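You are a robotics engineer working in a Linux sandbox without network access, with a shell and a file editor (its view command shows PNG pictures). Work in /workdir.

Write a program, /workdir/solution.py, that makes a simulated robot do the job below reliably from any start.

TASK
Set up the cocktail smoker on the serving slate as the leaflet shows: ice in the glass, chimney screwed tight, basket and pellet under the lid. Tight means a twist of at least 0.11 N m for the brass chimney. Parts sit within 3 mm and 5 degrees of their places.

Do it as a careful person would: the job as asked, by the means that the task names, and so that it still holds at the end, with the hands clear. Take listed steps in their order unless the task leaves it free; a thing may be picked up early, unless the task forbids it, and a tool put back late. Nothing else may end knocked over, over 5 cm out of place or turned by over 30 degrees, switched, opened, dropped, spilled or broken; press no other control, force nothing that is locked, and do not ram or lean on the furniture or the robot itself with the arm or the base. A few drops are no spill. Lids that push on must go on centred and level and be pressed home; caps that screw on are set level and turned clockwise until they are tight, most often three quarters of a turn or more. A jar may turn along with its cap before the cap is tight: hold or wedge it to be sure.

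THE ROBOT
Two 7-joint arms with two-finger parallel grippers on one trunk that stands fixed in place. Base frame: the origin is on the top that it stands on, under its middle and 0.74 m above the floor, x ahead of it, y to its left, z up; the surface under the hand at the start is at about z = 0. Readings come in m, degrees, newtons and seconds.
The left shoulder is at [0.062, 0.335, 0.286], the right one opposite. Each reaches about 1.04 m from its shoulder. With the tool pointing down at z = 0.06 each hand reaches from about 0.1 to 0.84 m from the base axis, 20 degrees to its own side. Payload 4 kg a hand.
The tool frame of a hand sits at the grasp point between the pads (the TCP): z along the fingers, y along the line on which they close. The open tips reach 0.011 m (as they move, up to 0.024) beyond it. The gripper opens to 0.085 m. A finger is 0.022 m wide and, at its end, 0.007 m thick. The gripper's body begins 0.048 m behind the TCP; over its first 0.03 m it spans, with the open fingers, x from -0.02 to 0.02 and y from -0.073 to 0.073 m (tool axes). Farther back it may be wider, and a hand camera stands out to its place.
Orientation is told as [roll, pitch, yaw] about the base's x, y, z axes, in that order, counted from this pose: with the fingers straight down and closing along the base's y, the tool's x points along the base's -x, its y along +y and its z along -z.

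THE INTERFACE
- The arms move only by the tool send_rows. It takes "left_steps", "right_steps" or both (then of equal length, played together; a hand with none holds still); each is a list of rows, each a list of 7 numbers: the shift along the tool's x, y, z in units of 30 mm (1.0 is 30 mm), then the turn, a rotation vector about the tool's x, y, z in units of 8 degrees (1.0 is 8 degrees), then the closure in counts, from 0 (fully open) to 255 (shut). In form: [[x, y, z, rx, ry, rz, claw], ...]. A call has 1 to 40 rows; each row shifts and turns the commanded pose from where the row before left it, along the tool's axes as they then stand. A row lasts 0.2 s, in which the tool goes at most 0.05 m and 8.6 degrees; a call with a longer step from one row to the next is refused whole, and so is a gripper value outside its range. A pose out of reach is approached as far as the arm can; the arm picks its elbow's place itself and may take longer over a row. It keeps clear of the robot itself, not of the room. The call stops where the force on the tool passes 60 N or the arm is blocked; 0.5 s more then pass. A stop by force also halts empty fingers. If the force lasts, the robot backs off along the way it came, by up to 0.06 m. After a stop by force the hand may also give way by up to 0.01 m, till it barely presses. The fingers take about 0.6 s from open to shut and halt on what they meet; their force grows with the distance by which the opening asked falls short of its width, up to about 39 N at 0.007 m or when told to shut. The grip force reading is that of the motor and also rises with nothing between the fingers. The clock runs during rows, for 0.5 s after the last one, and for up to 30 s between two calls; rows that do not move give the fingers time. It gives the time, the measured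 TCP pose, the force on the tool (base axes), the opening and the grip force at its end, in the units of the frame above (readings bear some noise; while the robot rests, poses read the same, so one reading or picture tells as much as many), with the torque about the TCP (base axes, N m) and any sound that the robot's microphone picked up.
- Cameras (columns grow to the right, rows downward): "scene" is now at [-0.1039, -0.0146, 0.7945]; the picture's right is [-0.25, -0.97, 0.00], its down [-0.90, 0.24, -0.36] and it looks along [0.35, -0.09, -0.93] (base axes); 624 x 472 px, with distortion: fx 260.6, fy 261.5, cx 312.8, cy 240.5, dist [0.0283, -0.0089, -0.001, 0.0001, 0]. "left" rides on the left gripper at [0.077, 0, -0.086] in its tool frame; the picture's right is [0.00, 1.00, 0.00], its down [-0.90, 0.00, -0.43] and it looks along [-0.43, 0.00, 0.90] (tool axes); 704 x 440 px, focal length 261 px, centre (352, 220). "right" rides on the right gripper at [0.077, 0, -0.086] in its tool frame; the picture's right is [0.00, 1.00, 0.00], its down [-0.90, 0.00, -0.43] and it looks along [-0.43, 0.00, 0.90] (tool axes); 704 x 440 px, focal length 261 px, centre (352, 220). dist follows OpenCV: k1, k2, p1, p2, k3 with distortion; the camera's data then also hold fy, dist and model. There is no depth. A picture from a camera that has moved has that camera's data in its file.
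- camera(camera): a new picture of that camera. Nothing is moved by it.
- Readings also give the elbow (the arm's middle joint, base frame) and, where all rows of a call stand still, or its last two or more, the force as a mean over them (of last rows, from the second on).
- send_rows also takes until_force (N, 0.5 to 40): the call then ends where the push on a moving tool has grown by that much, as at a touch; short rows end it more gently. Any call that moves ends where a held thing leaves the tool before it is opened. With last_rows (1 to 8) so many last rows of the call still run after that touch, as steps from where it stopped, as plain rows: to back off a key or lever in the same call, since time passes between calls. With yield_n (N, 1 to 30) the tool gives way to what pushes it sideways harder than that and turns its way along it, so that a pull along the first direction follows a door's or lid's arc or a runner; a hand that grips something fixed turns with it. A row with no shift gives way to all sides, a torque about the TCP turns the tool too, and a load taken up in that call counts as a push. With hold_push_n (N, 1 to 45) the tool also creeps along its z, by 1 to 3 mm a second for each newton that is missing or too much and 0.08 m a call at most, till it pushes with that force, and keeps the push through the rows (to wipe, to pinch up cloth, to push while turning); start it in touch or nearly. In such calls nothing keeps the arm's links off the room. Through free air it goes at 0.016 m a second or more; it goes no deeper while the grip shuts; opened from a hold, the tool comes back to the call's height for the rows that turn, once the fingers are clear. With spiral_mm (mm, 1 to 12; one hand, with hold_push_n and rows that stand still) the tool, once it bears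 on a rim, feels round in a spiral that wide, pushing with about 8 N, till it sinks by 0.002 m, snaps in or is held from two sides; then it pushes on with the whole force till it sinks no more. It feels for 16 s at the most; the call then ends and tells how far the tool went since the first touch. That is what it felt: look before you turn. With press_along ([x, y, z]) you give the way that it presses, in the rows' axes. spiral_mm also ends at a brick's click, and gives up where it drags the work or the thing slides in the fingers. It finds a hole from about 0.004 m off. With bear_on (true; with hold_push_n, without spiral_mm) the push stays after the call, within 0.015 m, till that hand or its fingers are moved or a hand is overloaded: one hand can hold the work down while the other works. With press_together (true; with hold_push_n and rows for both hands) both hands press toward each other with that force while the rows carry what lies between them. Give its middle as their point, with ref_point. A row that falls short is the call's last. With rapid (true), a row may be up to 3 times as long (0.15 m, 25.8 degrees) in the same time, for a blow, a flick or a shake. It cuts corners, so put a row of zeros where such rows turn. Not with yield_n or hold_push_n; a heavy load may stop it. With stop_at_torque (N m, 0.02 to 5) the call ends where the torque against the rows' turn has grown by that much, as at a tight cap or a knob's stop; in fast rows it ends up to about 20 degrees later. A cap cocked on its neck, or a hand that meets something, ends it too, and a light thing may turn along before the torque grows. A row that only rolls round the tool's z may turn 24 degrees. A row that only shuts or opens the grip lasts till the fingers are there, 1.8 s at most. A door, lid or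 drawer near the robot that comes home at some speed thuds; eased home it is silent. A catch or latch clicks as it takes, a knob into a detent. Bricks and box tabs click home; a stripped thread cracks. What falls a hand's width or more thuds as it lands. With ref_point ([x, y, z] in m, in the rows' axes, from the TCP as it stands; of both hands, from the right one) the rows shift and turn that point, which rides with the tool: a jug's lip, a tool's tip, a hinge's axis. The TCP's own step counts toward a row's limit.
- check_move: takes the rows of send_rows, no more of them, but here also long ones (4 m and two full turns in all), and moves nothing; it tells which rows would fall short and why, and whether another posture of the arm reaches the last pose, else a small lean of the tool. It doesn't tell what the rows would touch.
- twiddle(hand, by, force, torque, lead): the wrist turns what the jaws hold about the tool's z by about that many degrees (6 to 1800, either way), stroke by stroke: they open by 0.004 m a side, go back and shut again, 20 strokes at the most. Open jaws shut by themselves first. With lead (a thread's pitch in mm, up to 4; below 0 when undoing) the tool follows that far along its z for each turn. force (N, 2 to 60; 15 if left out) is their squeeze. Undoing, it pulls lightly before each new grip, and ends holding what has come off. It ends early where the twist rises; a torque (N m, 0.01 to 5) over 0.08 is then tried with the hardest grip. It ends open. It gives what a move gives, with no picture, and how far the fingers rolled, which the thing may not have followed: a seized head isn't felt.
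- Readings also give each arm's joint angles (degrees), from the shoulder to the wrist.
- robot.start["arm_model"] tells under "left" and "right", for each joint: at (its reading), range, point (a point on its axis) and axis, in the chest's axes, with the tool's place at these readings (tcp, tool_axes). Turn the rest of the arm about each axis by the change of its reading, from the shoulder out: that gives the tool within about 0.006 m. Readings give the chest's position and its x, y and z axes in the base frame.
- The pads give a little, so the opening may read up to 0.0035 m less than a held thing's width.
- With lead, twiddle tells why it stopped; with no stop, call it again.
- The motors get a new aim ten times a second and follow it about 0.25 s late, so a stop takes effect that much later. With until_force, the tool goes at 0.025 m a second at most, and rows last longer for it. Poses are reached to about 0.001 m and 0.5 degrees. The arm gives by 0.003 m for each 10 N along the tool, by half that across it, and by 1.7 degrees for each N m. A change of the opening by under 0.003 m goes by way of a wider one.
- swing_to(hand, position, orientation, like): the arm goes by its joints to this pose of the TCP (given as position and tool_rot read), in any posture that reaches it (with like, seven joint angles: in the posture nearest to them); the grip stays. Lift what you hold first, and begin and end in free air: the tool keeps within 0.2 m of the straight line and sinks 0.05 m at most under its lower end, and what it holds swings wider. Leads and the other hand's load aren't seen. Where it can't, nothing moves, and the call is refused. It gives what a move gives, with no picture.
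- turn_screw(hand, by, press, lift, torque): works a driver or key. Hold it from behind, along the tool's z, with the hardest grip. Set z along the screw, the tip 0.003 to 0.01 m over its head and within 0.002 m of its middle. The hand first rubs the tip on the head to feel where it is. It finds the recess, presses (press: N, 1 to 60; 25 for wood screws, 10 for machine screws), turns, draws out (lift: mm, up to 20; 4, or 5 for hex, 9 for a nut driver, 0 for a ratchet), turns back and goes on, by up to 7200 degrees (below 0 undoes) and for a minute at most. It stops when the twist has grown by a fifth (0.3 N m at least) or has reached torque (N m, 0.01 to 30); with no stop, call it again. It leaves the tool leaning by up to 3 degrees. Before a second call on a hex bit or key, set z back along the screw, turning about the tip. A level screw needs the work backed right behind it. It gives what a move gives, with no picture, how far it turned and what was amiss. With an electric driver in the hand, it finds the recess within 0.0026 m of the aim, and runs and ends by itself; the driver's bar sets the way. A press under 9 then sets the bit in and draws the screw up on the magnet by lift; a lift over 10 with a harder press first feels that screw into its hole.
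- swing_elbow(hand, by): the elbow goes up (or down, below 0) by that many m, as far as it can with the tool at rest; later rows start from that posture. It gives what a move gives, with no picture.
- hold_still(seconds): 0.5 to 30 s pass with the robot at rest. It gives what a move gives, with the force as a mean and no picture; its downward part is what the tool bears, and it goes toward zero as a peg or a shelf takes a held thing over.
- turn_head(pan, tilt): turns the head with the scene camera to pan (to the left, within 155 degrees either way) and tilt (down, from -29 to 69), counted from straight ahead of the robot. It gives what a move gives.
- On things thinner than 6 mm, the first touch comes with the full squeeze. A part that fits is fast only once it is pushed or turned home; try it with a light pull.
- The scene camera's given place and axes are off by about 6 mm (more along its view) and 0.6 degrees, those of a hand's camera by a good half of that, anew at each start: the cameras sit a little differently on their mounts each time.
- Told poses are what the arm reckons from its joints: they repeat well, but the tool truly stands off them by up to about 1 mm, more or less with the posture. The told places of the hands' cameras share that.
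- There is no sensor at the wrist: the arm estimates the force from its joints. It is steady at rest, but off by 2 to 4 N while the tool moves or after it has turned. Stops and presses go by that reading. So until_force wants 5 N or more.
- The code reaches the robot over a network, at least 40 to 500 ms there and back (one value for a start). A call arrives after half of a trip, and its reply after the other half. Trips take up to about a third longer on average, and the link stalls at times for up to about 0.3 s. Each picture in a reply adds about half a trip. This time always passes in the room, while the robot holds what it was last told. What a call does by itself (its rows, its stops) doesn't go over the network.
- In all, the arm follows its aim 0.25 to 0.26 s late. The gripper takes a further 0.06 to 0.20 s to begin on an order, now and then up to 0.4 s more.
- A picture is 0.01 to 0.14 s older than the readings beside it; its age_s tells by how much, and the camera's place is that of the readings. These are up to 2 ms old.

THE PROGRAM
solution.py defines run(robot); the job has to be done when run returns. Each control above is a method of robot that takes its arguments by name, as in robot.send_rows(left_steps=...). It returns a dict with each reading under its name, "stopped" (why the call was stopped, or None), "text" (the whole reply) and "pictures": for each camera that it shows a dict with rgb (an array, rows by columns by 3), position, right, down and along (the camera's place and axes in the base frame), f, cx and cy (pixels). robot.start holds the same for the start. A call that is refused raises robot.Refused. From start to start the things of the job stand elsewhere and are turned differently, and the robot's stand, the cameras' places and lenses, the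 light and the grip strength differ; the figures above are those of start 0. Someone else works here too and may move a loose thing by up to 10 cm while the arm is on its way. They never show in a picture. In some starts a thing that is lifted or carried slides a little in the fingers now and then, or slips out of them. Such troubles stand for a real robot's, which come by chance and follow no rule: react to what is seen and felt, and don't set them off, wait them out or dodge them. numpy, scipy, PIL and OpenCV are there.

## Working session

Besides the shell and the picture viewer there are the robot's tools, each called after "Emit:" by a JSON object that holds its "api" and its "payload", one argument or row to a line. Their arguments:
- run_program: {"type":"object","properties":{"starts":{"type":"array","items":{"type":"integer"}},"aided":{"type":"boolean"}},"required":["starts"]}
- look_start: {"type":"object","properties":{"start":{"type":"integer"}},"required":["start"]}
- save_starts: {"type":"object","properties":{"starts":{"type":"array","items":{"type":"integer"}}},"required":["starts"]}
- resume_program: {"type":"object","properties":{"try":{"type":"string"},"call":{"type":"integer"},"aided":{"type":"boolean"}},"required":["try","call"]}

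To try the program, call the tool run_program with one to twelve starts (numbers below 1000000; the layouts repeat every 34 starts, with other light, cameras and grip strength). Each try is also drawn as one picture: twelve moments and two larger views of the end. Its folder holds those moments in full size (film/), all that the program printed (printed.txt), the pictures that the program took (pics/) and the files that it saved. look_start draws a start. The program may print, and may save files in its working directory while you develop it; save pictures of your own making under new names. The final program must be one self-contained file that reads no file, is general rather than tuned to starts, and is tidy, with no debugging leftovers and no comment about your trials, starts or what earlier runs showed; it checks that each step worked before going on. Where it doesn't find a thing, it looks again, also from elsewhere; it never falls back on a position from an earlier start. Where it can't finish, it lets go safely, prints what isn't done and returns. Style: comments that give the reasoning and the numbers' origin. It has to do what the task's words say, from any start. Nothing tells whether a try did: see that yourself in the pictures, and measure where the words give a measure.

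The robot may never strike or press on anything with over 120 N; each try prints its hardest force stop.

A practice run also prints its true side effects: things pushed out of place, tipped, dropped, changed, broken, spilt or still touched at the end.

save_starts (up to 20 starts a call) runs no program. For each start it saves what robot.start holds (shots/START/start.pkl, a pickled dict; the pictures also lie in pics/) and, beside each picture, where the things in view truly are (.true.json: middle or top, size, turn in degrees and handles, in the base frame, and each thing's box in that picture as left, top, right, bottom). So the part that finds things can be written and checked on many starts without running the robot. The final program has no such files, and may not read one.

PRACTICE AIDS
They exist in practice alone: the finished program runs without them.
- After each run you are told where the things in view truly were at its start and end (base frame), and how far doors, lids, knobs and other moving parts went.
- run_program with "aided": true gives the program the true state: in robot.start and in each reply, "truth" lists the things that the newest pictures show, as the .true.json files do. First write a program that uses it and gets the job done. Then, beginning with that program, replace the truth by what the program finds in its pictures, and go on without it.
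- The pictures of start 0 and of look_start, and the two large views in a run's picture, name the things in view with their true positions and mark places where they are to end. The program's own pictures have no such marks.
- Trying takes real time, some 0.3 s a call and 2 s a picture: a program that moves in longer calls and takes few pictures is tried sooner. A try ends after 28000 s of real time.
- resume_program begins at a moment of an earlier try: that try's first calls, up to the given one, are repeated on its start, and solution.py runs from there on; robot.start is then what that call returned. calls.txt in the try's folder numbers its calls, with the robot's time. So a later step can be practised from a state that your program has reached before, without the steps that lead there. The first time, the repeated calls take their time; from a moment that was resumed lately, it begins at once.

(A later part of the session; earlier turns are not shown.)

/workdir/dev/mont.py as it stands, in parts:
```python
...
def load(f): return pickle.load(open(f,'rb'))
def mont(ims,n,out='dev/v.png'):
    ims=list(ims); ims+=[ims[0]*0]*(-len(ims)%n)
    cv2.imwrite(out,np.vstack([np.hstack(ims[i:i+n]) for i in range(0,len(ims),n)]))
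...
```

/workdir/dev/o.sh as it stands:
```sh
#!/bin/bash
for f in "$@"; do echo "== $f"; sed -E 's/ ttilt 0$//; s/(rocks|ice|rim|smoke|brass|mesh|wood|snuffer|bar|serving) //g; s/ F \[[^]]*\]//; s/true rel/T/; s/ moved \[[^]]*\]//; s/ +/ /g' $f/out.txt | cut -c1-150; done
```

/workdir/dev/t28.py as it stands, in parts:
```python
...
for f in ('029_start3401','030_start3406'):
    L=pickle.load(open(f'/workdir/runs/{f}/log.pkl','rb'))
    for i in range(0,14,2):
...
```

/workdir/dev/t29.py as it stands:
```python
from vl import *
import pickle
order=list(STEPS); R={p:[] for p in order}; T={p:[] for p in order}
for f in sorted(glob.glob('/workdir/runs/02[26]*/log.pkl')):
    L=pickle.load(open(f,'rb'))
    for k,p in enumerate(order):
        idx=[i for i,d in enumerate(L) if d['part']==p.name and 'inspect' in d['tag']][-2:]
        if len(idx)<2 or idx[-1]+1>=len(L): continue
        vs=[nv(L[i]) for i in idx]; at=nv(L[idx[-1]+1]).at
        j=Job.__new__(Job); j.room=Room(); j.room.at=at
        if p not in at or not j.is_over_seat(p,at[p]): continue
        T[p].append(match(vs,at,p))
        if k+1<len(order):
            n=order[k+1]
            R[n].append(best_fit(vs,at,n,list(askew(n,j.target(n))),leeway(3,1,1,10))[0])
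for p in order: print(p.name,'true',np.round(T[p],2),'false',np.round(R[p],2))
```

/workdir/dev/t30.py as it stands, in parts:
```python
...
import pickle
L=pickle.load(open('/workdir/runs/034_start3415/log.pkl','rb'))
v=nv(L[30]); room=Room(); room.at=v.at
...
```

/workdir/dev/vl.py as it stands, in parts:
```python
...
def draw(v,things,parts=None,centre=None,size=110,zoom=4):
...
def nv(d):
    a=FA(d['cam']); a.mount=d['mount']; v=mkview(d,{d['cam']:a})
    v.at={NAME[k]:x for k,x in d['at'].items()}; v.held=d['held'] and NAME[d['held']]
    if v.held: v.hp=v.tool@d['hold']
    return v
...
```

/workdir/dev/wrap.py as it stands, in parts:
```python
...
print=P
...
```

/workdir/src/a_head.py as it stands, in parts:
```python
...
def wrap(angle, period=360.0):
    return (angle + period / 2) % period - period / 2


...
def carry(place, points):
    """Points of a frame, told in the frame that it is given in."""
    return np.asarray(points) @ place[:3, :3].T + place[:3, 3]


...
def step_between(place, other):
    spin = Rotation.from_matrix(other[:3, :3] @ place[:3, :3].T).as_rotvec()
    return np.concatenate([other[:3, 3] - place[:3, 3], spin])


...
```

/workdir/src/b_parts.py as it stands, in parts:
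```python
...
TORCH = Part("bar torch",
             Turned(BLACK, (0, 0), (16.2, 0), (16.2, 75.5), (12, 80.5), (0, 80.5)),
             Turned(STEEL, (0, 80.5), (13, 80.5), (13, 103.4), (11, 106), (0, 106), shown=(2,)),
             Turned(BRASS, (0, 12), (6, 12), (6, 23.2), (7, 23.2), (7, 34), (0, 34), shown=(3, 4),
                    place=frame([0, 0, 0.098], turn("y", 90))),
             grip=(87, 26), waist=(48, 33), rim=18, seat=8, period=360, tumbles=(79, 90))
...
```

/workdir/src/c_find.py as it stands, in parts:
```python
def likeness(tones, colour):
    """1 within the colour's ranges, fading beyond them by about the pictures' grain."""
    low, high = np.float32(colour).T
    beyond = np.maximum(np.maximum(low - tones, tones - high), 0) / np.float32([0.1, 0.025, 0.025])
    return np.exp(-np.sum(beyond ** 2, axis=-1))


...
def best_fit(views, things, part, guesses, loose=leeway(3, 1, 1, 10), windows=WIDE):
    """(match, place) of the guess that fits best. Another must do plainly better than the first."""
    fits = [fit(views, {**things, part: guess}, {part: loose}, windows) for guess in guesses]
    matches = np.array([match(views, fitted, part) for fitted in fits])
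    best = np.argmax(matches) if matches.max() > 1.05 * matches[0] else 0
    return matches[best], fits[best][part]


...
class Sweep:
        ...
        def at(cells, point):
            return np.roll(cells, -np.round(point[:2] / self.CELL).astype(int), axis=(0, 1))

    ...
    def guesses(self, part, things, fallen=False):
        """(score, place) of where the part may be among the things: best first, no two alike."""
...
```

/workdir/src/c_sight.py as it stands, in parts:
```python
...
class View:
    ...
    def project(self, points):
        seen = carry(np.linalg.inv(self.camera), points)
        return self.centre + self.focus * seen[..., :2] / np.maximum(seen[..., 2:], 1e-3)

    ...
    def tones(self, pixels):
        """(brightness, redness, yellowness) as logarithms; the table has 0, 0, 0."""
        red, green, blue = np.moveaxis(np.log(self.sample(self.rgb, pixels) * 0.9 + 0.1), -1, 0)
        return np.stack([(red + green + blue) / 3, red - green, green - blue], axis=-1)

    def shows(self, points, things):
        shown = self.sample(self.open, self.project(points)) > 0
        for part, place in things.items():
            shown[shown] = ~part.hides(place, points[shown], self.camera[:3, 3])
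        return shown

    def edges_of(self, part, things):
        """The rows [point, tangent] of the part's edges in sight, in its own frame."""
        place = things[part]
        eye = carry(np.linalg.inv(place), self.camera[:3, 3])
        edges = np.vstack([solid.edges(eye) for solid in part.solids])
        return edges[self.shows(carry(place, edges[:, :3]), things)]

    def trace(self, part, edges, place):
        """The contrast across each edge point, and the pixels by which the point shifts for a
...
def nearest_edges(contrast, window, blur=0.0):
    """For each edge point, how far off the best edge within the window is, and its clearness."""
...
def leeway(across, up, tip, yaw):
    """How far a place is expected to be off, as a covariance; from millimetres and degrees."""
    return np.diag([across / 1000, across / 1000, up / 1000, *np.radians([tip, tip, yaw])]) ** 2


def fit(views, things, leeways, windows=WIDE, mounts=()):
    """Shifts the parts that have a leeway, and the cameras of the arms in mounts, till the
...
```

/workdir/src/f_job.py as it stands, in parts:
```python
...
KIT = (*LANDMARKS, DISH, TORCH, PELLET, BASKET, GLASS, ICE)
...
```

Emit:
{"api": "run_program", "payload": {
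  "starts": [3419,3420],
  "aided": true
}}

```text
start 3419: the program ran to its end; ended at 776 s after 326 calls; force stops 0; side effects: none; picture: runs/035_start3419/film.png
truly, at the start (base frame, m): serving slate middle [0.355, -0.162, 0.009], turned -84.0 degrees; rocks glass middle [0.226, -0.267, 0.042], turned -27.0 degrees; ice block middle [0.303, -0.027, 0.018], turned -24.0 degrees; rim seal middle [0.133, -0.032, 0.006], turned -80.0 degrees; smoke top middle [0.475, -0.005, 0.018], turned -90.0 degrees; mesh basket middle [0.313, -0.291, 0.012], turned 158.0 degrees; wood pellet middle [0.366, -0.292, 0.016], turned 119.0 degrees; snuffer lid middle [0.214, -0.151, 0.035], turned -10.0 degrees; bar torch middle [0.43, -0.312, 0.054], turned 32.0 degrees; brass chimney middle [0.262, -0.384, 0.014], turned 24.0 degrees; smoker leaflet middle [0.629, -0.125, 0.133], turned -90.0 degrees; ice dish middle [0.38, 0.055, 0.005], turned -90.0 degrees; thumb nut middle [0.39, 0.165, 0.01], turned -90.0 degrees; button plate middle [0.475, 0.23, 0.014], turned -90.0 degrees; plate rest middle [0.475, 0.23, 0.006], turned -90.0 degrees; thumb nut middle [0.335, 0.165, 0.01], turned -90.0 degrees
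truly, at the end (base frame, m): serving slate middle [0.355, -0.162, 0.009], turned -84.0 degrees; rocks glass middle [0.244, 0.122, 0.042], turned 130.0 degrees; ice block middle [0.303, -0.027, 0.018], turned -24.0 degrees; rim seal middle [0.133, -0.032, 0.006], turned -80.0 degrees; smoke top middle [0.475, -0.005, 0.018], turned -90.0 degrees; mesh basket middle [0.313, -0.291, 0.012], turned 158.0 degrees; wood pellet middle [0.366, -0.292, 0.016], turned 119.0 degrees; snuffer lid middle [0.189, -0.121, 0.035], turned 116.0 degrees; bar torch middle [0.43, -0.312, 0.054], turned 32.0 degrees; brass chimney middle [0.262, -0.384, 0.014], turned 24.0 degrees; ice dish middle [0.38, 0.055, 0.005], turned -90.0 degrees; thumb nut middle [0.335, 0.165, 0.01], turned -90.0 degrees; yellow button middle [0.273, 0.203, 0.007], turned -90.0 degrees; thumb nut middle [0.39, 0.165, 0.01], turned -90.0 degrees; blue button middle [0.265, 0.249, 0.007], turned -90.0 degrees; smoker leaflet middle [0.629, -0.125, 0.133], turned -90.0 degrees
tip failed stopped in row 6 (right hand): the force on the tool change
END bar torch 0 #112
TIPPED rocks glass 89
END rocks glass 0 #212
TIPPED snuffer lid 90
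END snuffer lid 0 #326
cpu 128 pics 67

start 3420: the program ran to its end; ended at 891 s after 352 calls; force stops 0; side effects: none; picture: runs/035_start3420/film.png
truly, at the start (base frame, m): serving slate middle [0.31, -0.075, 0.009], turned -90.0 degrees; rocks glass middle [0.179, 0.11, 0.042], turned 99.0 degrees; ice block middle [0.367, 0.148, 0.018], turned 130.0 degrees; rim seal middle [0.179, -0.116, 0.006], turned -112.0 degrees; smoke top middle [0.425, 0.045, 0.018], turned -90.0 degrees; mesh basket middle [0.2, -0.314, 0.012], turned 30.0 degrees; wood pellet middle [0.282, -0.262, 0.016], turned 76.0 degrees; snuffer lid middle [0.425, -0.075, 0.035], turned -154.0 degrees; bar torch middle [0.08, -0.074, 0.054], turned -173.0 degrees; brass chimney middle [0.384, -0.255, 0.014], turned 75.0 degrees; smoker leaflet middle [0.579, -0.075, 0.133], turned -90.0 degrees; button plate middle [0.425, 0.28, 0.014], turned -90.0 degrees; ice dish middle [0.33, 0.105, 0.005], turned -90.0 degrees; plate rest middle [0.425, 0.28, 0.006], turned -90.0 degrees; thumb nut middle [0.34, 0.215, 0.01], turned -90.0 degrees; thumb nut middle [0.285, 0.215, 0.01], turned -90.0 degrees
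truly, at the end (base frame, m): serving slate middle [0.31, -0.075, 0.009], turned -90.0 degrees; rocks glass middle [0.191, 0.118, 0.042], turned -142.0 degrees; ice block middle [0.367, 0.148, 0.018], turned 130.0 degrees; rim seal middle [0.179, -0.116, 0.006], turned -112.0 degrees; smoke top middle [0.425, 0.045, 0.018], turned -90.0 degrees; mesh basket middle [0.2, -0.314, 0.012], turned 30.0 degrees; wood pellet middle [0.282, -0.262, 0.016], turned 76.0 degrees; snuffer lid middle [0.541, -0.42, 0.035], turned -92.0 degrees; bar torch middle [0.291, -0.405, 0.054], turned 169.0 degrees; brass chimney middle [0.384, -0.255, 0.014], turned 75.0 degrees; smoker leaflet middle [0.579, -0.075, 0.133], turned -90.0 degrees; valve holder middle [0.32, 0.645, 0.009], turned -90.0 degrees
TIPPED bar torch 90
END bar torch 0 #156
TIPPED rocks glass 89
END rocks glass 0 #255
TIPPED snuffer lid 90
END snuffer lid 0 #352
cpu 116 pics 72
```

```bash
cd /workdir; dev/o.sh runs/035* | grep -v -E "check_move|chart| 1 q" | cut -c1-120 | head -90
```

```text
== runs/035_start3419
 
 plan right [151. -30.] [90. 60.] cost 1.5
 take torch v17 q0.53 err[0.9 0.0 -0.1] y-0.4
tip failed stopped in row 6 (right hand): the force on the tool changed by as much as was asked; the commanded pose now 
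 seen torch l v27 97 q0.48 [422.5 -316.3 0.0] tilt 0.4 err[-0.0 0.4 0.0] y0.3
END torch 0 #112
 plan right [199. -30.] [180. 60.] cost 1.5
 take glass v31 q0.71 err[-1.4 -0.8 0.5]
TIPPED glass 89
 seen glass l v42 27 q0.54 [289.2 121.6 29.0] tilt 86.4 miderr[-2.0 0.2 -1.4] ttilt 89
 plan right [360. -21.] [180. 65.] cost 1.3
 take glass v44 q0.62 miderr[0.6 -0.4 -2.1] ttilt 89
 seen glass r v46 27 q0.53 [244.7 120.0 1.0] tilt 0.7 err[0.7 -2.0 1.0]
END glass 0 #212
 #220 send_rows ['right hand out of reach, approached as far as the arm can: row 5 (row 5: joint 6, 7 at its end (1 is']
 plan left [62. 60.] [180. -30.] cost 3.6
 take lid v50 q0.54 err[-0.6 -0.9 -0.0]
TIPPED lid 90
 seen lid r v61 50 q0.44 [94.6 -185.2 25.3] tilt 90.1 miderr[0.6 -0.3 -0.7] ttilt 90
 plan left [180. -35.] [180. 55.] cost 2.4
 take lid v63 q0.48 miderr[-1.1 -0.3 -0.3] ttilt 90
 seen lid l v65 50 q0.58 [188.4 -120.8 0.3] tilt 0.3 err[-0.6 0.2 0.3]
END lid 0 #326
cpu 128 pics 67
== runs/035_start3420
 
 plan right [164. -30.] [270. 60.] cost 1.6
 take torch v17 q0.51 err[0.0 -0.0 -0.1] y-0.2
TIPPED torch 90
 seen torch l v28 97 q0.44 [291.1 -365.5 17.4] tilt 90.4 miderr[-8.7 -0.5 3.0] ttilt 90
 plan right [ 89. -25.] [270. 65.] cost 1.3
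 take torch v30 q0.28 miderr[-7.5 0.9 2.8] ttilt 90
 seen torch r v32 97 q0.59 [300.7 -407.2 -0.1] tilt 0.3 err[1.1 -0.6 -0.1] y0.2
END torch 0 #156
 plan right [232. -30.] [180. 60.] cost 1.5
 take glass v36 q0.60 err[0.2 -0.8 1.4]
TIPPED glass 89
 seen glass l v47 27 q0.51 [229.1 118.2 29.9] tilt 87.6 miderr[-2.1 -0.7 -1.3] ttilt 89
 plan right [361. -28.] [180. 59.] cost 1.6
 take glass v49 q0.70 miderr[-0.5 0.0 -1.2] ttilt 89
 seen glass r v51 27 q0.63 [191.0 117.6 1.6] tilt 0.9 err[-0.0 -0.4 1.6]
END glass 0 #255
 plan right [319. -30.] [210. 60.] cost 1.7
 take lid v55 q0.58 err[0.4 -0.3 0.2]
TIPPED lid 90
 seen lid l v66 50 q0.43 [565.4 -407.1 25.0] tilt 89.9 miderr[-0.9 -0.6 -1.0] ttilt 90
 plan right [ 30. -35.] [210. 55.] cost 2.2
 take lid v68 q0.45 miderr[1.3 -1.1 -0.4] ttilt 90
 seen lid r v70 50 q0.51 [541.5 -420.3 0.1] tilt 0.2 err[0.5 -0.3 0.1]
END lid 0 #352
cpu 116 pics 72
```

```bash
cd /workdir; export OMP_NUM_THREADS=1; cat > dev/t25.py <<'E'
from vl import *
import pickle
ims=[]
for f,idx in (('035_start3420',(28,29,30,32)),('034_start3415',(28,29,39,40))):
  L=pickle.load(open(f'/workdir/runs/{f}/log.pkl','rb'))
  for i in idx:
    v=nv(L[i]); at=v.at; p=TORCH; at=fit([v],at,{p:leeway(2,.3,.2,5)})
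    e=v.edges_of(p,at); ef=nearest_edges(v.trace(p,e,at[p])[0],.8)[1].mean(); o=[]
    for s in p.solids:
        sk=carry(at[p],s.skin); t=v.tones(v.project(sk[v.shows(sk,at)])); o.append('%d %.2f'%(len(t),likeness(t,s.colour).mean()))
        if s is p.solids[0]: pc=np.percentile(t,[20,50,80],axis=0).T.ravel()
    print(i,len(e),'edge %.2f'%ef,o,pc)
    ims.append(draw(v,at,[p],carry(at[p],p.middle),size=150,zoom=2))
mont(ims,4)
E
python3 dev/t25.py
```

```text
28 170 edge 0.61 ['85 0.36', '34 0.83', '16 0.70'] [-0.73 -0.56 -0.37  0.06  0.12  0.14  0.04  0.08  0.1 ]
29 163 edge 0.58 ['70 0.56', '21 0.69', '16 0.68'] [-0.77 -0.64 -0.5   0.05  0.11  0.13  0.04  0.07  0.1 ]
30 157 edge 0.53 ['71 0.12', '38 0.47', '16 0.75'] [-0.59 -0.41 -0.2   0.06  0.09  0.13  0.04  0.07  0.1 ]
32 163 edge 0.72 ['84 0.73', '38 0.68', '16 0.50'] [-0.87 -0.73 -0.58  0.03  0.04  0.06  0.01  0.02  0.03]
28 160 edge 0.58 ['71 0.38', '38 0.60', '16 0.75'] [-0.7  -0.58 -0.44  0.06  0.12  0.13  0.04  0.08  0.1 ]
29 156 edge 0.61 ['84 0.42', '23 0.50', '18 0.78'] [-0.72 -0.55 -0.22  0.03  0.09  0.13  0.01  0.07  0.1 ]
39 165 edge 0.58 ['73 0.33', '21 0.74', '15 0.73'] [-0.71 -0.53 -0.38  0.06  0.11  0.14  0.02  0.07  0.09]
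40 177 edge 0.58 ['105 0.44', '24 0.63', '16 0.59'] [-0.71 -0.6  -0.4   0.06  0.09  0.13  0.02  0.04  0.08]
```

View /workdir/dev/v.png

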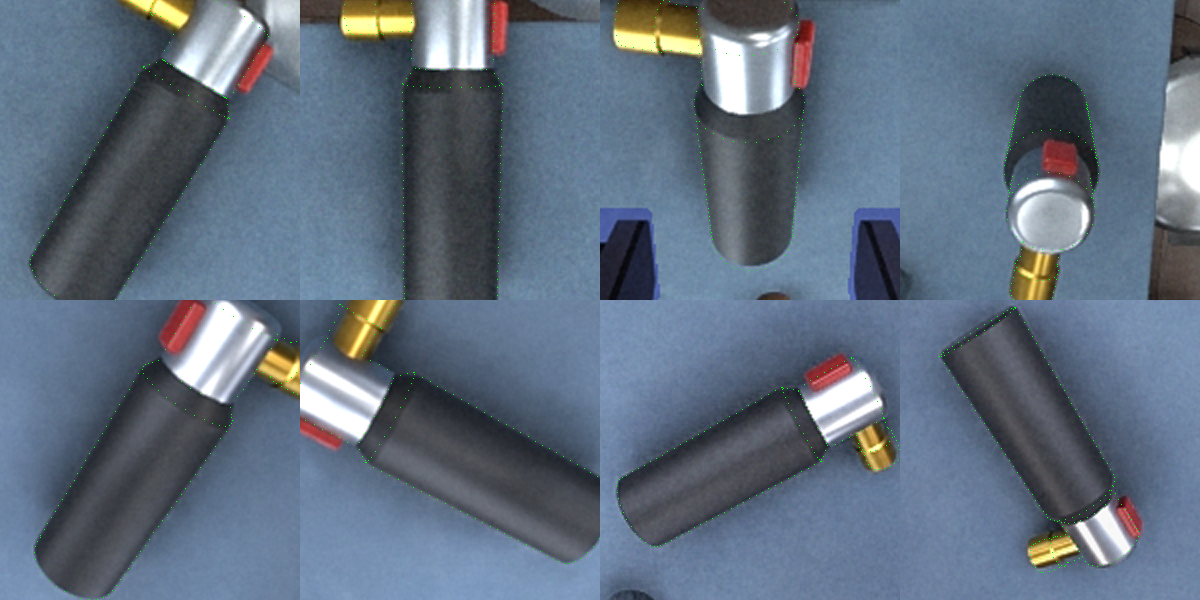

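```bash
cd /workdir; export OMP_NUM_THREADS=1; sed -i 's/^BLACK = .*/BLACK = ((-2.5, -0.55), (-0.04, 0.13), (-0.05, 0.1))/' src/b_parts.py; python3 dev/t29.py | tail -1
cat > dev/t26.py <<'E'
from vl import *
import vl,pickle
R={p:[] for p in KIT}
for f in sorted(glob.glob('/workdir/runs/026*/log.pkl')+glob.glob('/workdir/runs/032*/log.pkl')+glob.glob('/workdir/runs/035*/log.pkl')):
    L=pickle.load(open(f,'rb'))
    last={d['cam']:d['mount'] for d in L[15:]}
    if len(last)<2: continue
    views=[nv(dict(d,mount=last[d['cam']])) for d in L[:9]]; at0=nv(L[15]).at
    sw=Sweep(views,(-.1,-.6),(.7,.4)); things={}
    for p in KIT:
        t=0;fa=0;rank=9
        gs=list(islice(sw.guesses(p,things),6))
        for k,(s,g) in enumerate(gs):
            if s<.4*gs[0][0]: continue
            q,pl=best_fit(views,things,p,[g],leeway(4,.1,.05,10)); d=step_between(pl,at0[p])
            if np.linalg.norm(d[:3])<.01 and abs(wrap(np.degrees(d[5]),p.period or 1e-3))<10: t=max(t,q); rank=min(rank,k)
            else: fa=max(fa,q)
        R[p].append('%d/%d%s'%(100*t,100*fa,'r%d'%rank if rank else '')); things[p]=at0[p]
for p in KIT: print(p.name,' '.join(R[p]))
E
python3 dev/t26.py
```

```text
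bar torch true [] false [0.1  0.18 0.21 0.22 0.21 0.2  0.22]
serving slate 63/47 69/51 64/49 72/55 73/54 70/51 72/53 67/52 71/53 69/52 76/56 74/56 62/45 73/55
smoke top 58/0 60/0 55/0 65/0 65/0 60/0 65/0 60/0 62/0 63/0 67/0 65/0 56/0 65/0
rim seal 65/0 75/0 68/0 76/0 79/0 73/0 78/0 75/20 73/0 69/0 79/0 79/19 69/0 77/0
snuffer lid 51/0 59/0 54/0 53/0 56/0 52/0 53/0 50/0 54/0 52/0 58/0 59/0 48/0 56/0
brass chimney 47/0 53/0 50/0 48/0 52/0 51/0 52/0 46/0 54/0 50/0 58/0 52/0 44/0 51/0
ice dish 68/0 74/0 73/0 76/0 80/0 78/0 73/0 71/0 73/0 78/0 83/0 82/0 68/0 77/0
bar torch 52/48 62/53 53/46 60/48 60/53 59/50 58/52 54/49 55/51 58/51 64/55 63/60 47/43 59/54
wood pellet 58/0 68/0 55/27 69/0 65/0 67/0 66/0 65/0 65/0 59/0 72/0 69/0 59/0 68/0
mesh basket 62/35 60/33 60/33 59/32 64/33 60/31 64/32 54/45 61/32 61/37 68/36 69/36 58/42 62/37
rocks glass 55/22 52/22 51/22 57/23 66/21 55/20 67/21 59/23 63/22 60/21 66/23 60/23 59/21 57/22
ice block 43/26 43/25 44/17 41/21 44/22 48/16 51/20 42/24 41/21 44/23 49/23 52/23 43/21 42/18
```

```bash
cd /workdir && ls && wc -l src/*.py && cat build.sh && cat dev/s.sh && ls runs | tail -8
```

```text
build.sh
dev
pics
runs
shots
solution.py
src
start0
   82 src/a_head.py
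  192 src/b_parts.py
  198 src/c_find.py
  147 src/c_sight.py
  201 src/d_arm.py
  169 src/e_room.py
  459 src/f_job.py
 1448 total
#!/bin/bash
cd /workdir
cat src/a_head.py src/b_parts.py src/c_sight.py src/c_find.py src/d_arm.py src/e_room.py src/f_job.py "$@" > solution.py
python -c "import ast;ast.parse(open('/workdir/solution.py').read())"
#!/bin/bash
# short summary of a try
for f in "$@"; do dev/o.sh $f | python3 -c "
import sys,re
done=[];
for l in sys.stdin:
    l=l.rstrip()
    m=re.search(r' q(\d\.\d\d)',l)
    if l.startswith('DONE'):
        b=re.findall(r'\[([^]]*)\]',l); n=lambda s:sum(float(x)**2 for x in s.split()[:2])**.5
        done.append('%s %.1f/%.1f%s'%(l.split()[1][:4],n(b[1]),n(b[3]) if 'torch' not in l else 0,'' if ' z0.0' in l or ' z-0.0' in l else re.search(r' z\S+',l)[0]))
    elif l.startswith((' seen',' take',' put_in')):
        if float(m[1])<.38 or (l.startswith(' seen') and ' 1 q' not in l): print(l)
    elif l.startswith(' plan'):
        if float(l.split()[-1])>3: print(l)
    elif l.startswith(' down'):
        if float(re.findall(r'\[([^]]*)\]',l)[0].split()[2])>2: print(l)
    elif 'check_move' in l or not l.strip() or l.startswith(('cpu','The smoker',' SLID')): pass
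    else: print(l[:130])
print(' '.join(done))
"; done
032_start3414
032_start3415
032_start3416
032_start3417
033_start3412
034_start3415
035_start3419
035_start3420
```

```bash
cd /workdir && cat src/a_head.py src/b_parts.py
```

```text
"""Sets up the cocktail smoker on its serving slate, in the order of the leaflet.

The hands' cameras survey the table and calibrate themselves on the parts. Each part is then
looked at closely, carried low, centred on what bears it and lowered till it is felt to sit.
Lengths are in metres, angles in degrees and forces in newtons, unless said otherwise.
"""
from itertools import combinations, islice, product

import cv2
import numpy as np
from scipy import ndimage
from scipy.linalg import block_diag
from scipy.spatial.transform import Rotation

UP = np.array([0.0, 0.0, 1.0])


class Setback(Exception):
    """A step went wrong in a way that another attempt may mend."""


def wrap(angle, period=360.0):
    return (angle + period / 2) % period - period / 2


def bearing(vector):
    return np.degrees(np.arctan2(vector[1], vector[0]))


def unit(vectors):
    return vectors / np.maximum(np.linalg.norm(vectors, axis=-1, keepdims=True), 1e-9)


def turn(axes, angles):
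    return Rotation.from_euler(axes, angles, degrees=True).as_matrix()


def frame(origin, axes=np.eye(3)):
    result = np.eye(4)
    result[:3, :3], result[:3, 3] = axes, origin
    return result


def standing(x, y, z=0.0, yaw=0.0):
    return frame([x, y, z], turn("z", yaw))


def carry(place, points):
    """Points of a frame, told in the frame that it is given in."""
    return np.asarray(points) @ place[:3, :3].T + place[:3, 3]


def carry_edges(place, edges):
    return np.hstack([carry(place, edges[:, :3]), edges[:, 3:] @ place[:3, :3].T])


def carry_balls(place, balls):
    return np.column_stack([carry(place, balls[:, :3]), balls[:, 3]])


def nudged(place, step):
    """The frame after a small step [shift, rotation vector] about its own origin."""
    return frame(place[:3, 3] + step[:3], Rotation.from_rotvec(step[3:]).as_matrix() @ place[:3, :3])


def step_between(place, other):
    spin = Rotation.from_matrix(other[:3, :3] @ place[:3, :3].T).as_rotvec()
    return np.concatenate([other[:3, 3] - place[:3, 3], spin])


def tilt(place):
    return np.degrees(np.arccos(np.clip(place[2, 2], -1, 1)))


def lean(place, yaw):
    """How far a frame's z leans toward the yaw."""
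    axis = turn("z", -yaw) @ place[:3, 2]
    return np.degrees(np.arctan2(axis[0], axis[2]))


def thinned(rows, count):
    return rows[np.unique(np.linspace(0, len(rows) - 1, count).astype(int))]


# ---------------------------------------------------------------------------------------------
# The parts. A part's frame is at the middle of its foot with z along its axis. Sizes (in mm)
# and colours are measured on the kit itself.
# ---------------------------------------------------------------------------------------------

def circle(radius, height, x=0.0):
    """Rows of [point, tangent] round a level circle, about 3 mm apart."""
    angles = np.linspace(0, 2 * np.pi, max(20, int(radius / 0.0005)), endpoint=False)
    out = np.column_stack([np.cos(angles), np.sin(angles), 0 * angles])
    return np.hstack([radius * out + [x, 0, height], np.cross(UP, out)])


def line(start, end):
    """Rows of [point, tangent] along a line, about 3 mm apart."""
    span = np.subtract(end, start)
    count = int(np.linalg.norm(span) / 0.003)
    points = start + (np.arange(count)[:, None] + 1) / (count + 1) * span
    return np.hstack([points, np.tile(unit(span), (count, 1))])


class Turned:
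    """A solid of revolution, from the corners (radius, height) of its half section."""

    def __init__(self, colour, *corners, shown=None, place=np.eye(4)):
        self.colour, self.place, self.inverse = colour, place, np.linalg.inv(place)
        self.corners = np.array(corners) / 1000
        self.sides = list(zip(self.corners, np.roll(self.corners, -1, axis=0)))
        rings = self.corners if shown is None else self.corners[list(shown)]
        self.creases = np.vstack([circle(r, z) for r, z in rings if r])
        # The section in cells of 0.25 mm, a cell thinner so that the solid hides no own edge.
        section = cv2.fillPoly(np.zeros((480, 200), np.uint8), [np.int32(self.corners * 4000 + [0, 2])], 1)
        self.section = cv2.erode(section, np.ones((3, 3))).astype(bool)
        middles = np.vstack([line([r0, 0, z0], [r1, 0, z1])[::2] for (r0, z0), (r1, z1) in self.sides if r0 + r1])
        self.skin = carry(place, np.vstack([circle(r, z)[::3, :3] for r, _, z in middles[:, :3]]))
        self.bounds = carry(place, np.vstack([circle(r, z)[:, :3] for r, z in self.corners if r]))

    def holds(self, points):
        x, y, z = np.moveaxis(carry(self.inverse, points) * 4000, -1, 0)
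        return self.section[np.clip(z + 2.5, 0, 479).astype(int), np.minimum(np.hypot(x, y) + 0.5, 199).astype(int)]

    def distance(self, points):
        x, y, z = carry(self.inverse, points).T
        from_corners = np.column_stack([np.hypot(x, y), z])[:, None] - self.corners
        spans = np.roll(self.corners, -1, axis=0) - self.corners
        shares = np.clip(np.sum(from_corners * spans, axis=2) / np.sum(spans ** 2, axis=1), 0, 1)
        gaps = np.linalg.norm(from_corners - shares[..., None] * spans, axis=2)
        return gaps.min(axis=1) * ~self.holds(points)

    def edges(self, eye):
        """The creases, and the lines along which the curved sides turn away from the eye."""
        eye = carry(self.inverse, eye)
        rows = [self.creases]
        for (r0, z0), (r1, z1) in self.sides:
            if z1 - z0 < 0.004:
                continue
            grazing = (r0 + (r1 - r0) * (eye[2] - z0) / (z1 - z0)) / max(np.hypot(*eye[:2]), 1e-6)
            if abs(grazing) < 1:
                for angle in np.arctan2(eye[1], eye[0]) + np.arccos(grazing) * np.array([1, -1]):
                    out = np.array([np.cos(angle), np.sin(angle), 0])
                    rows.append(line(r0 * out + z0 * UP, r1 * out + z1 * UP))
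        return carry_edges(self.place, np.vstack(rows))


class Block:
    """A box, with the mouths of any recesses as further edges."""

    def __init__(self, colour, size, mouths=(), rounding=0.0):
        self.colour, self.middle = colour, UP * size / 2000
        self.half = (np.array(size) / 2 - rounding) / 1000
        corners = [self.middle + signs * self.half for signs in product((-1, 1), repeat=3)]
        sides = [line(a, b) for a, b in combinations(corners, 2) if np.sum(a != b) == 1]
        self.creases = np.vstack([*sides, *mouths])
        self.rounding = rounding / 1000
        spread = np.linspace(-0.85, 0.85, 7)
        self.skin = self.middle + np.array(list(product(spread, spread, [1]))) * size / 2000
        self.bounds = self.middle + (np.vstack(sides)[:, :3] - self.middle) * (1 + self.rounding / self.half)

    def holds(self, points):
        return np.all(np.abs(points - self.middle) < self.half + 0.7 * self.rounding - 0.0003, axis=-1)

    def distance(self, points):
        beyond = np.maximum(np.abs(points - self.middle) - self.half, 0)
        return np.linalg.norm(beyond, axis=1) - self.rounding

    def edges(self, eye):
        if not self.rounding:
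            return self.creases
        # A rounded edge shows only where it is the outline, and there at its tangent ray.
        points, tangents = np.hsplit(self.creases, 2)
        corner = unit((points - self.middle) * (1 - np.abs(tangents)))
        out = unit(np.cross(eye - points, tangents))
        lean = np.sum(out * corner, axis=1, keepdims=True)
        return np.hstack([points + self.rounding * np.sign(lean) * out, tangents])[np.abs(lean[:, 0]) > 0.7]


class Part:
    """grip: the height of the fingertips on it and its width there. waist: the height of the
    pads' middles and its width, for standing it up. rim: the height over the table of what it must pass on its way in, and
    seat that of its foot once it is in. period: the turn after which it looks the same again,
    0 if it is round. tumbles: the tilts at which it can lie after a fall."""

    def __init__(self, name, *solids, grip=(0, 0), waist=(0, 0), rim=0, seat=0, period=0, tumbles=()):
        self.name, self.solids, self.period, self.tumbles = name, solids, period, tumbles
        self.grip, self.waist, (self.rim, self.seat) = np.array([grip, waist, (rim, seat)]) / 1000
        self.points = np.vstack([np.vstack([solid.skin, solid.bounds]) for solid in solids])
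        self.height = self.points[:, 2].max()
        self.radius = np.hypot(*self.points[:, :2].T).max()
        self.middle = UP * self.height / 2
        self.reach = np.linalg.norm(self.points - self.middle, axis=1).max()
        self.clear = solids[0].colour is CLEAR

    def gaps(self, place, balls):
        """Between it and the balls [x, y, z, radius]; exact only where they are near."""
        gaps = np.linalg.norm(balls[:, :3] - carry(place, self.middle), axis=1) - self.reach
        near = gaps - balls[:, 3] < 0.03
        if near.any():
            local = carry(np.linalg.inv(place), balls[near, :3])
            gaps[near] = np.min([solid.distance(local) for solid in self.solids], axis=0)
        return gaps - balls[:, 3]

    def hides(self, place, points, eye):
        """Which of the points it hides from the eye."""
        inverse = np.linalg.inv(place)
        points, eye = carry(inverse, points), carry(inverse, eye)
        rays = unit(eye - points)
        abreast = np.maximum(np.sum((self.middle - points) * rays, axis=1), 0)
        hidden = np.linalg.norm(points + abreast[:, None] * rays - self.middle, axis=1) < self.reach
        if hidden.any():
            steps = np.maximum(abreast[hidden, None] - self.reach, 0) + np.arange(0.001, 2 * self.reach, 0.002)
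            passed = points[hidden, None] + steps[..., None] * rays[hidden, None]
            hidden[hidden] = np.any([solid.holds(passed).any(axis=1) for solid in self.solids], axis=0)
        return hidden


# Ranges of brightness, redness and yellowness, as View.tones tells them.
STONE = ((-0.7, -0.15), (0.09, 0.16), (0.06, 0.14))
RED = ((-0.9, 0.1), (0.6, 1.3), (-0.05, 0.3))
OAK = ((-0.7, 0.25), (0.32, 0.52), (0.28, 0.55))
BROWN = ((-0.7, 0.1), (0.3, 0.55), (0.2, 0.55))
WALNUT = ((-1.1, -0.25), (0.2, 0.42), (0.07, 0.25))
BRASS = ((-1.0, 0.6), (0.12, 0.55), (0.52, 1.5))
BLACK = ((-2.5, -0.55), (-0.04, 0.13), (-0.05, 0.1))
STEEL = ((-0.8, 1.0), (0.05, 0.2), (0.03, 0.16))
MIRRORED = ((-0.9, -0.3), (-0.05, 0.05), (-0.04, 0.04))    # the table, in steep faces of steel
CLEAR = ((-0.5, 1.0), (-0.03, 0.2), (-0.03, 0.16))
WHITE = ((0.25, 1.2), (0.09, 0.22), (0.06, 0.2))
TABLE = ((-0.9, 0.4), (-0.04, 0.045), (-0.04, 0.04))
GLASS_RECESS, TORCH_RECESS = -0.028, 0.058    # along the slate, from its middle
SLATE = Part("serving slate",
             Block(STONE, (179.6, 104.6, 18),
                   mouths=(circle(0.033, 0.018, GLASS_RECESS), circle(0.0175, 0.018, TORCH_RECESS))),
             period=360)
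DISH = Part("ice dish", Turned(WHITE, (0, 0), (31, 0), (35.5, 10), (33, 10), (29, 4), (0, 4), shown=(1, 2)))
GLASS = Part("rocks glass",
             Turned(CLEAR, (0, 0), (32, 0), (33.5, 83), (32, 84.5), (30.5, 83), (27.8, 14), (0, 14)),
             grip=(60, 66.5), waist=(45, 65.5), rim=18, seat=8, tumbles=(89, 180))
ICE = Part("ice block", Block(CLEAR, (36, 36, 36), rounding=4), grip=(27, 36), rim=92, seat=22, period=90)
SEAL = Part("rim seal",
            Turned(RED, (25.5, 0), (30, 0), (30, 7), (34.5, 7), (34.5, 11), (25.5, 10.5)),
            grip=(5, 68.5), waist=(-10, 60), rim=92, seat=85, tumbles=(180,))
TOP = Part("smoke top",
           Turned(OAK, (12.5, 0), (24.5, 0), (24.5, 9), (44, 9), (44, 17), (40, 20), (25.4, 20),
                  (25.4, 35.5), (12.5, 35.5), shown=(0, 1, 2, 3, 4, 6, 7, 8)),
           grip=(24, 51), waist=(-8.5, 49), rim=96, seat=88, tumbles=(180,))
CHIMNEY = Part("brass chimney",
               Turned(BRASS, (7.5, 0), (11.5, 0), (11.5, 10), (18.4, 10), (18.4, 27.5), (15, 27.5),
                      (15, 14), (7.5, 14)),
               grip=(15, 37.5), waist=(18, 37.5), rim=124, seat=114, tumbles=(52, 90, 180))
BASKET = Part("mesh basket",
              Turned(STEEL, (0, 0), (13.5, 0), (13.7, 24), (12.1, 24), (12, 3), (0, 3)),
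              grip=(17, 27), waist=(17.5, 27), rim=142, seat=128, tumbles=(90, 180))
PELLET = Part("wood pellet",
              Turned(BROWN, (0, 0), (8.5, 0), (9.8, 2), (9.8, 31.3), (0, 31.3)),
              grip=(24.5, 20), waist=(18, 20), rim=152, seat=131, tumbles=(90,))
LID = Part("snuffer lid",
           Turned(WALNUT, (21, 0), (25.5, 0), (25.5, 38), (21, 47), (7, 47), (7, 55), (11, 58), (11, 67),
                  (8, 70), (0, 70), (0, 42), (21, 42)),
           grip=(55, 22), waist=(20, 51), rim=163, seat=124, tumbles=(90, 117))
TORCH = Part("bar torch",
             Turned(BLACK, (0, 0), (16.2, 0), (16.2, 75.5), (12, 80.5), (0, 80.5)),
             Turned(STEEL, (0, 80.5), (13, 80.5), (13, 103.4), (11, 106), (0, 106), shown=(2,)),
             Turned(BRASS, (0, 12), (6, 12), (6, 23.2), (7, 23.2), (7, 34), (0, 34), shown=(3, 4),
                    place=frame([0, 0, 0.098], turn("y", 90))),
             grip=(87, 26), waist=(48, 33), rim=18, seat=8, period=360, tumbles=(79, 90))
# The leaflet's steps: each part, and the one that it is centred on.
STEPS = {GLASS: SLATE, ICE: GLASS, SEAL: GLASS, TOP: SEAL, CHIMNEY: TOP, BASKET: CHIMNEY,
         PELLET: BASKET, LID: TOP, TORCH: SLATE}
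RECESSES = {GLASS: GLASS_RECESS, TORCH: TORCH_RECESS}
THREAD = 0.0045    # by so much the chimney stands over its seat till it is screwed home
FLOORS = {DISH: 0.004, SLATE: 0.018}    # what a loose part may stand on, besides the table
```

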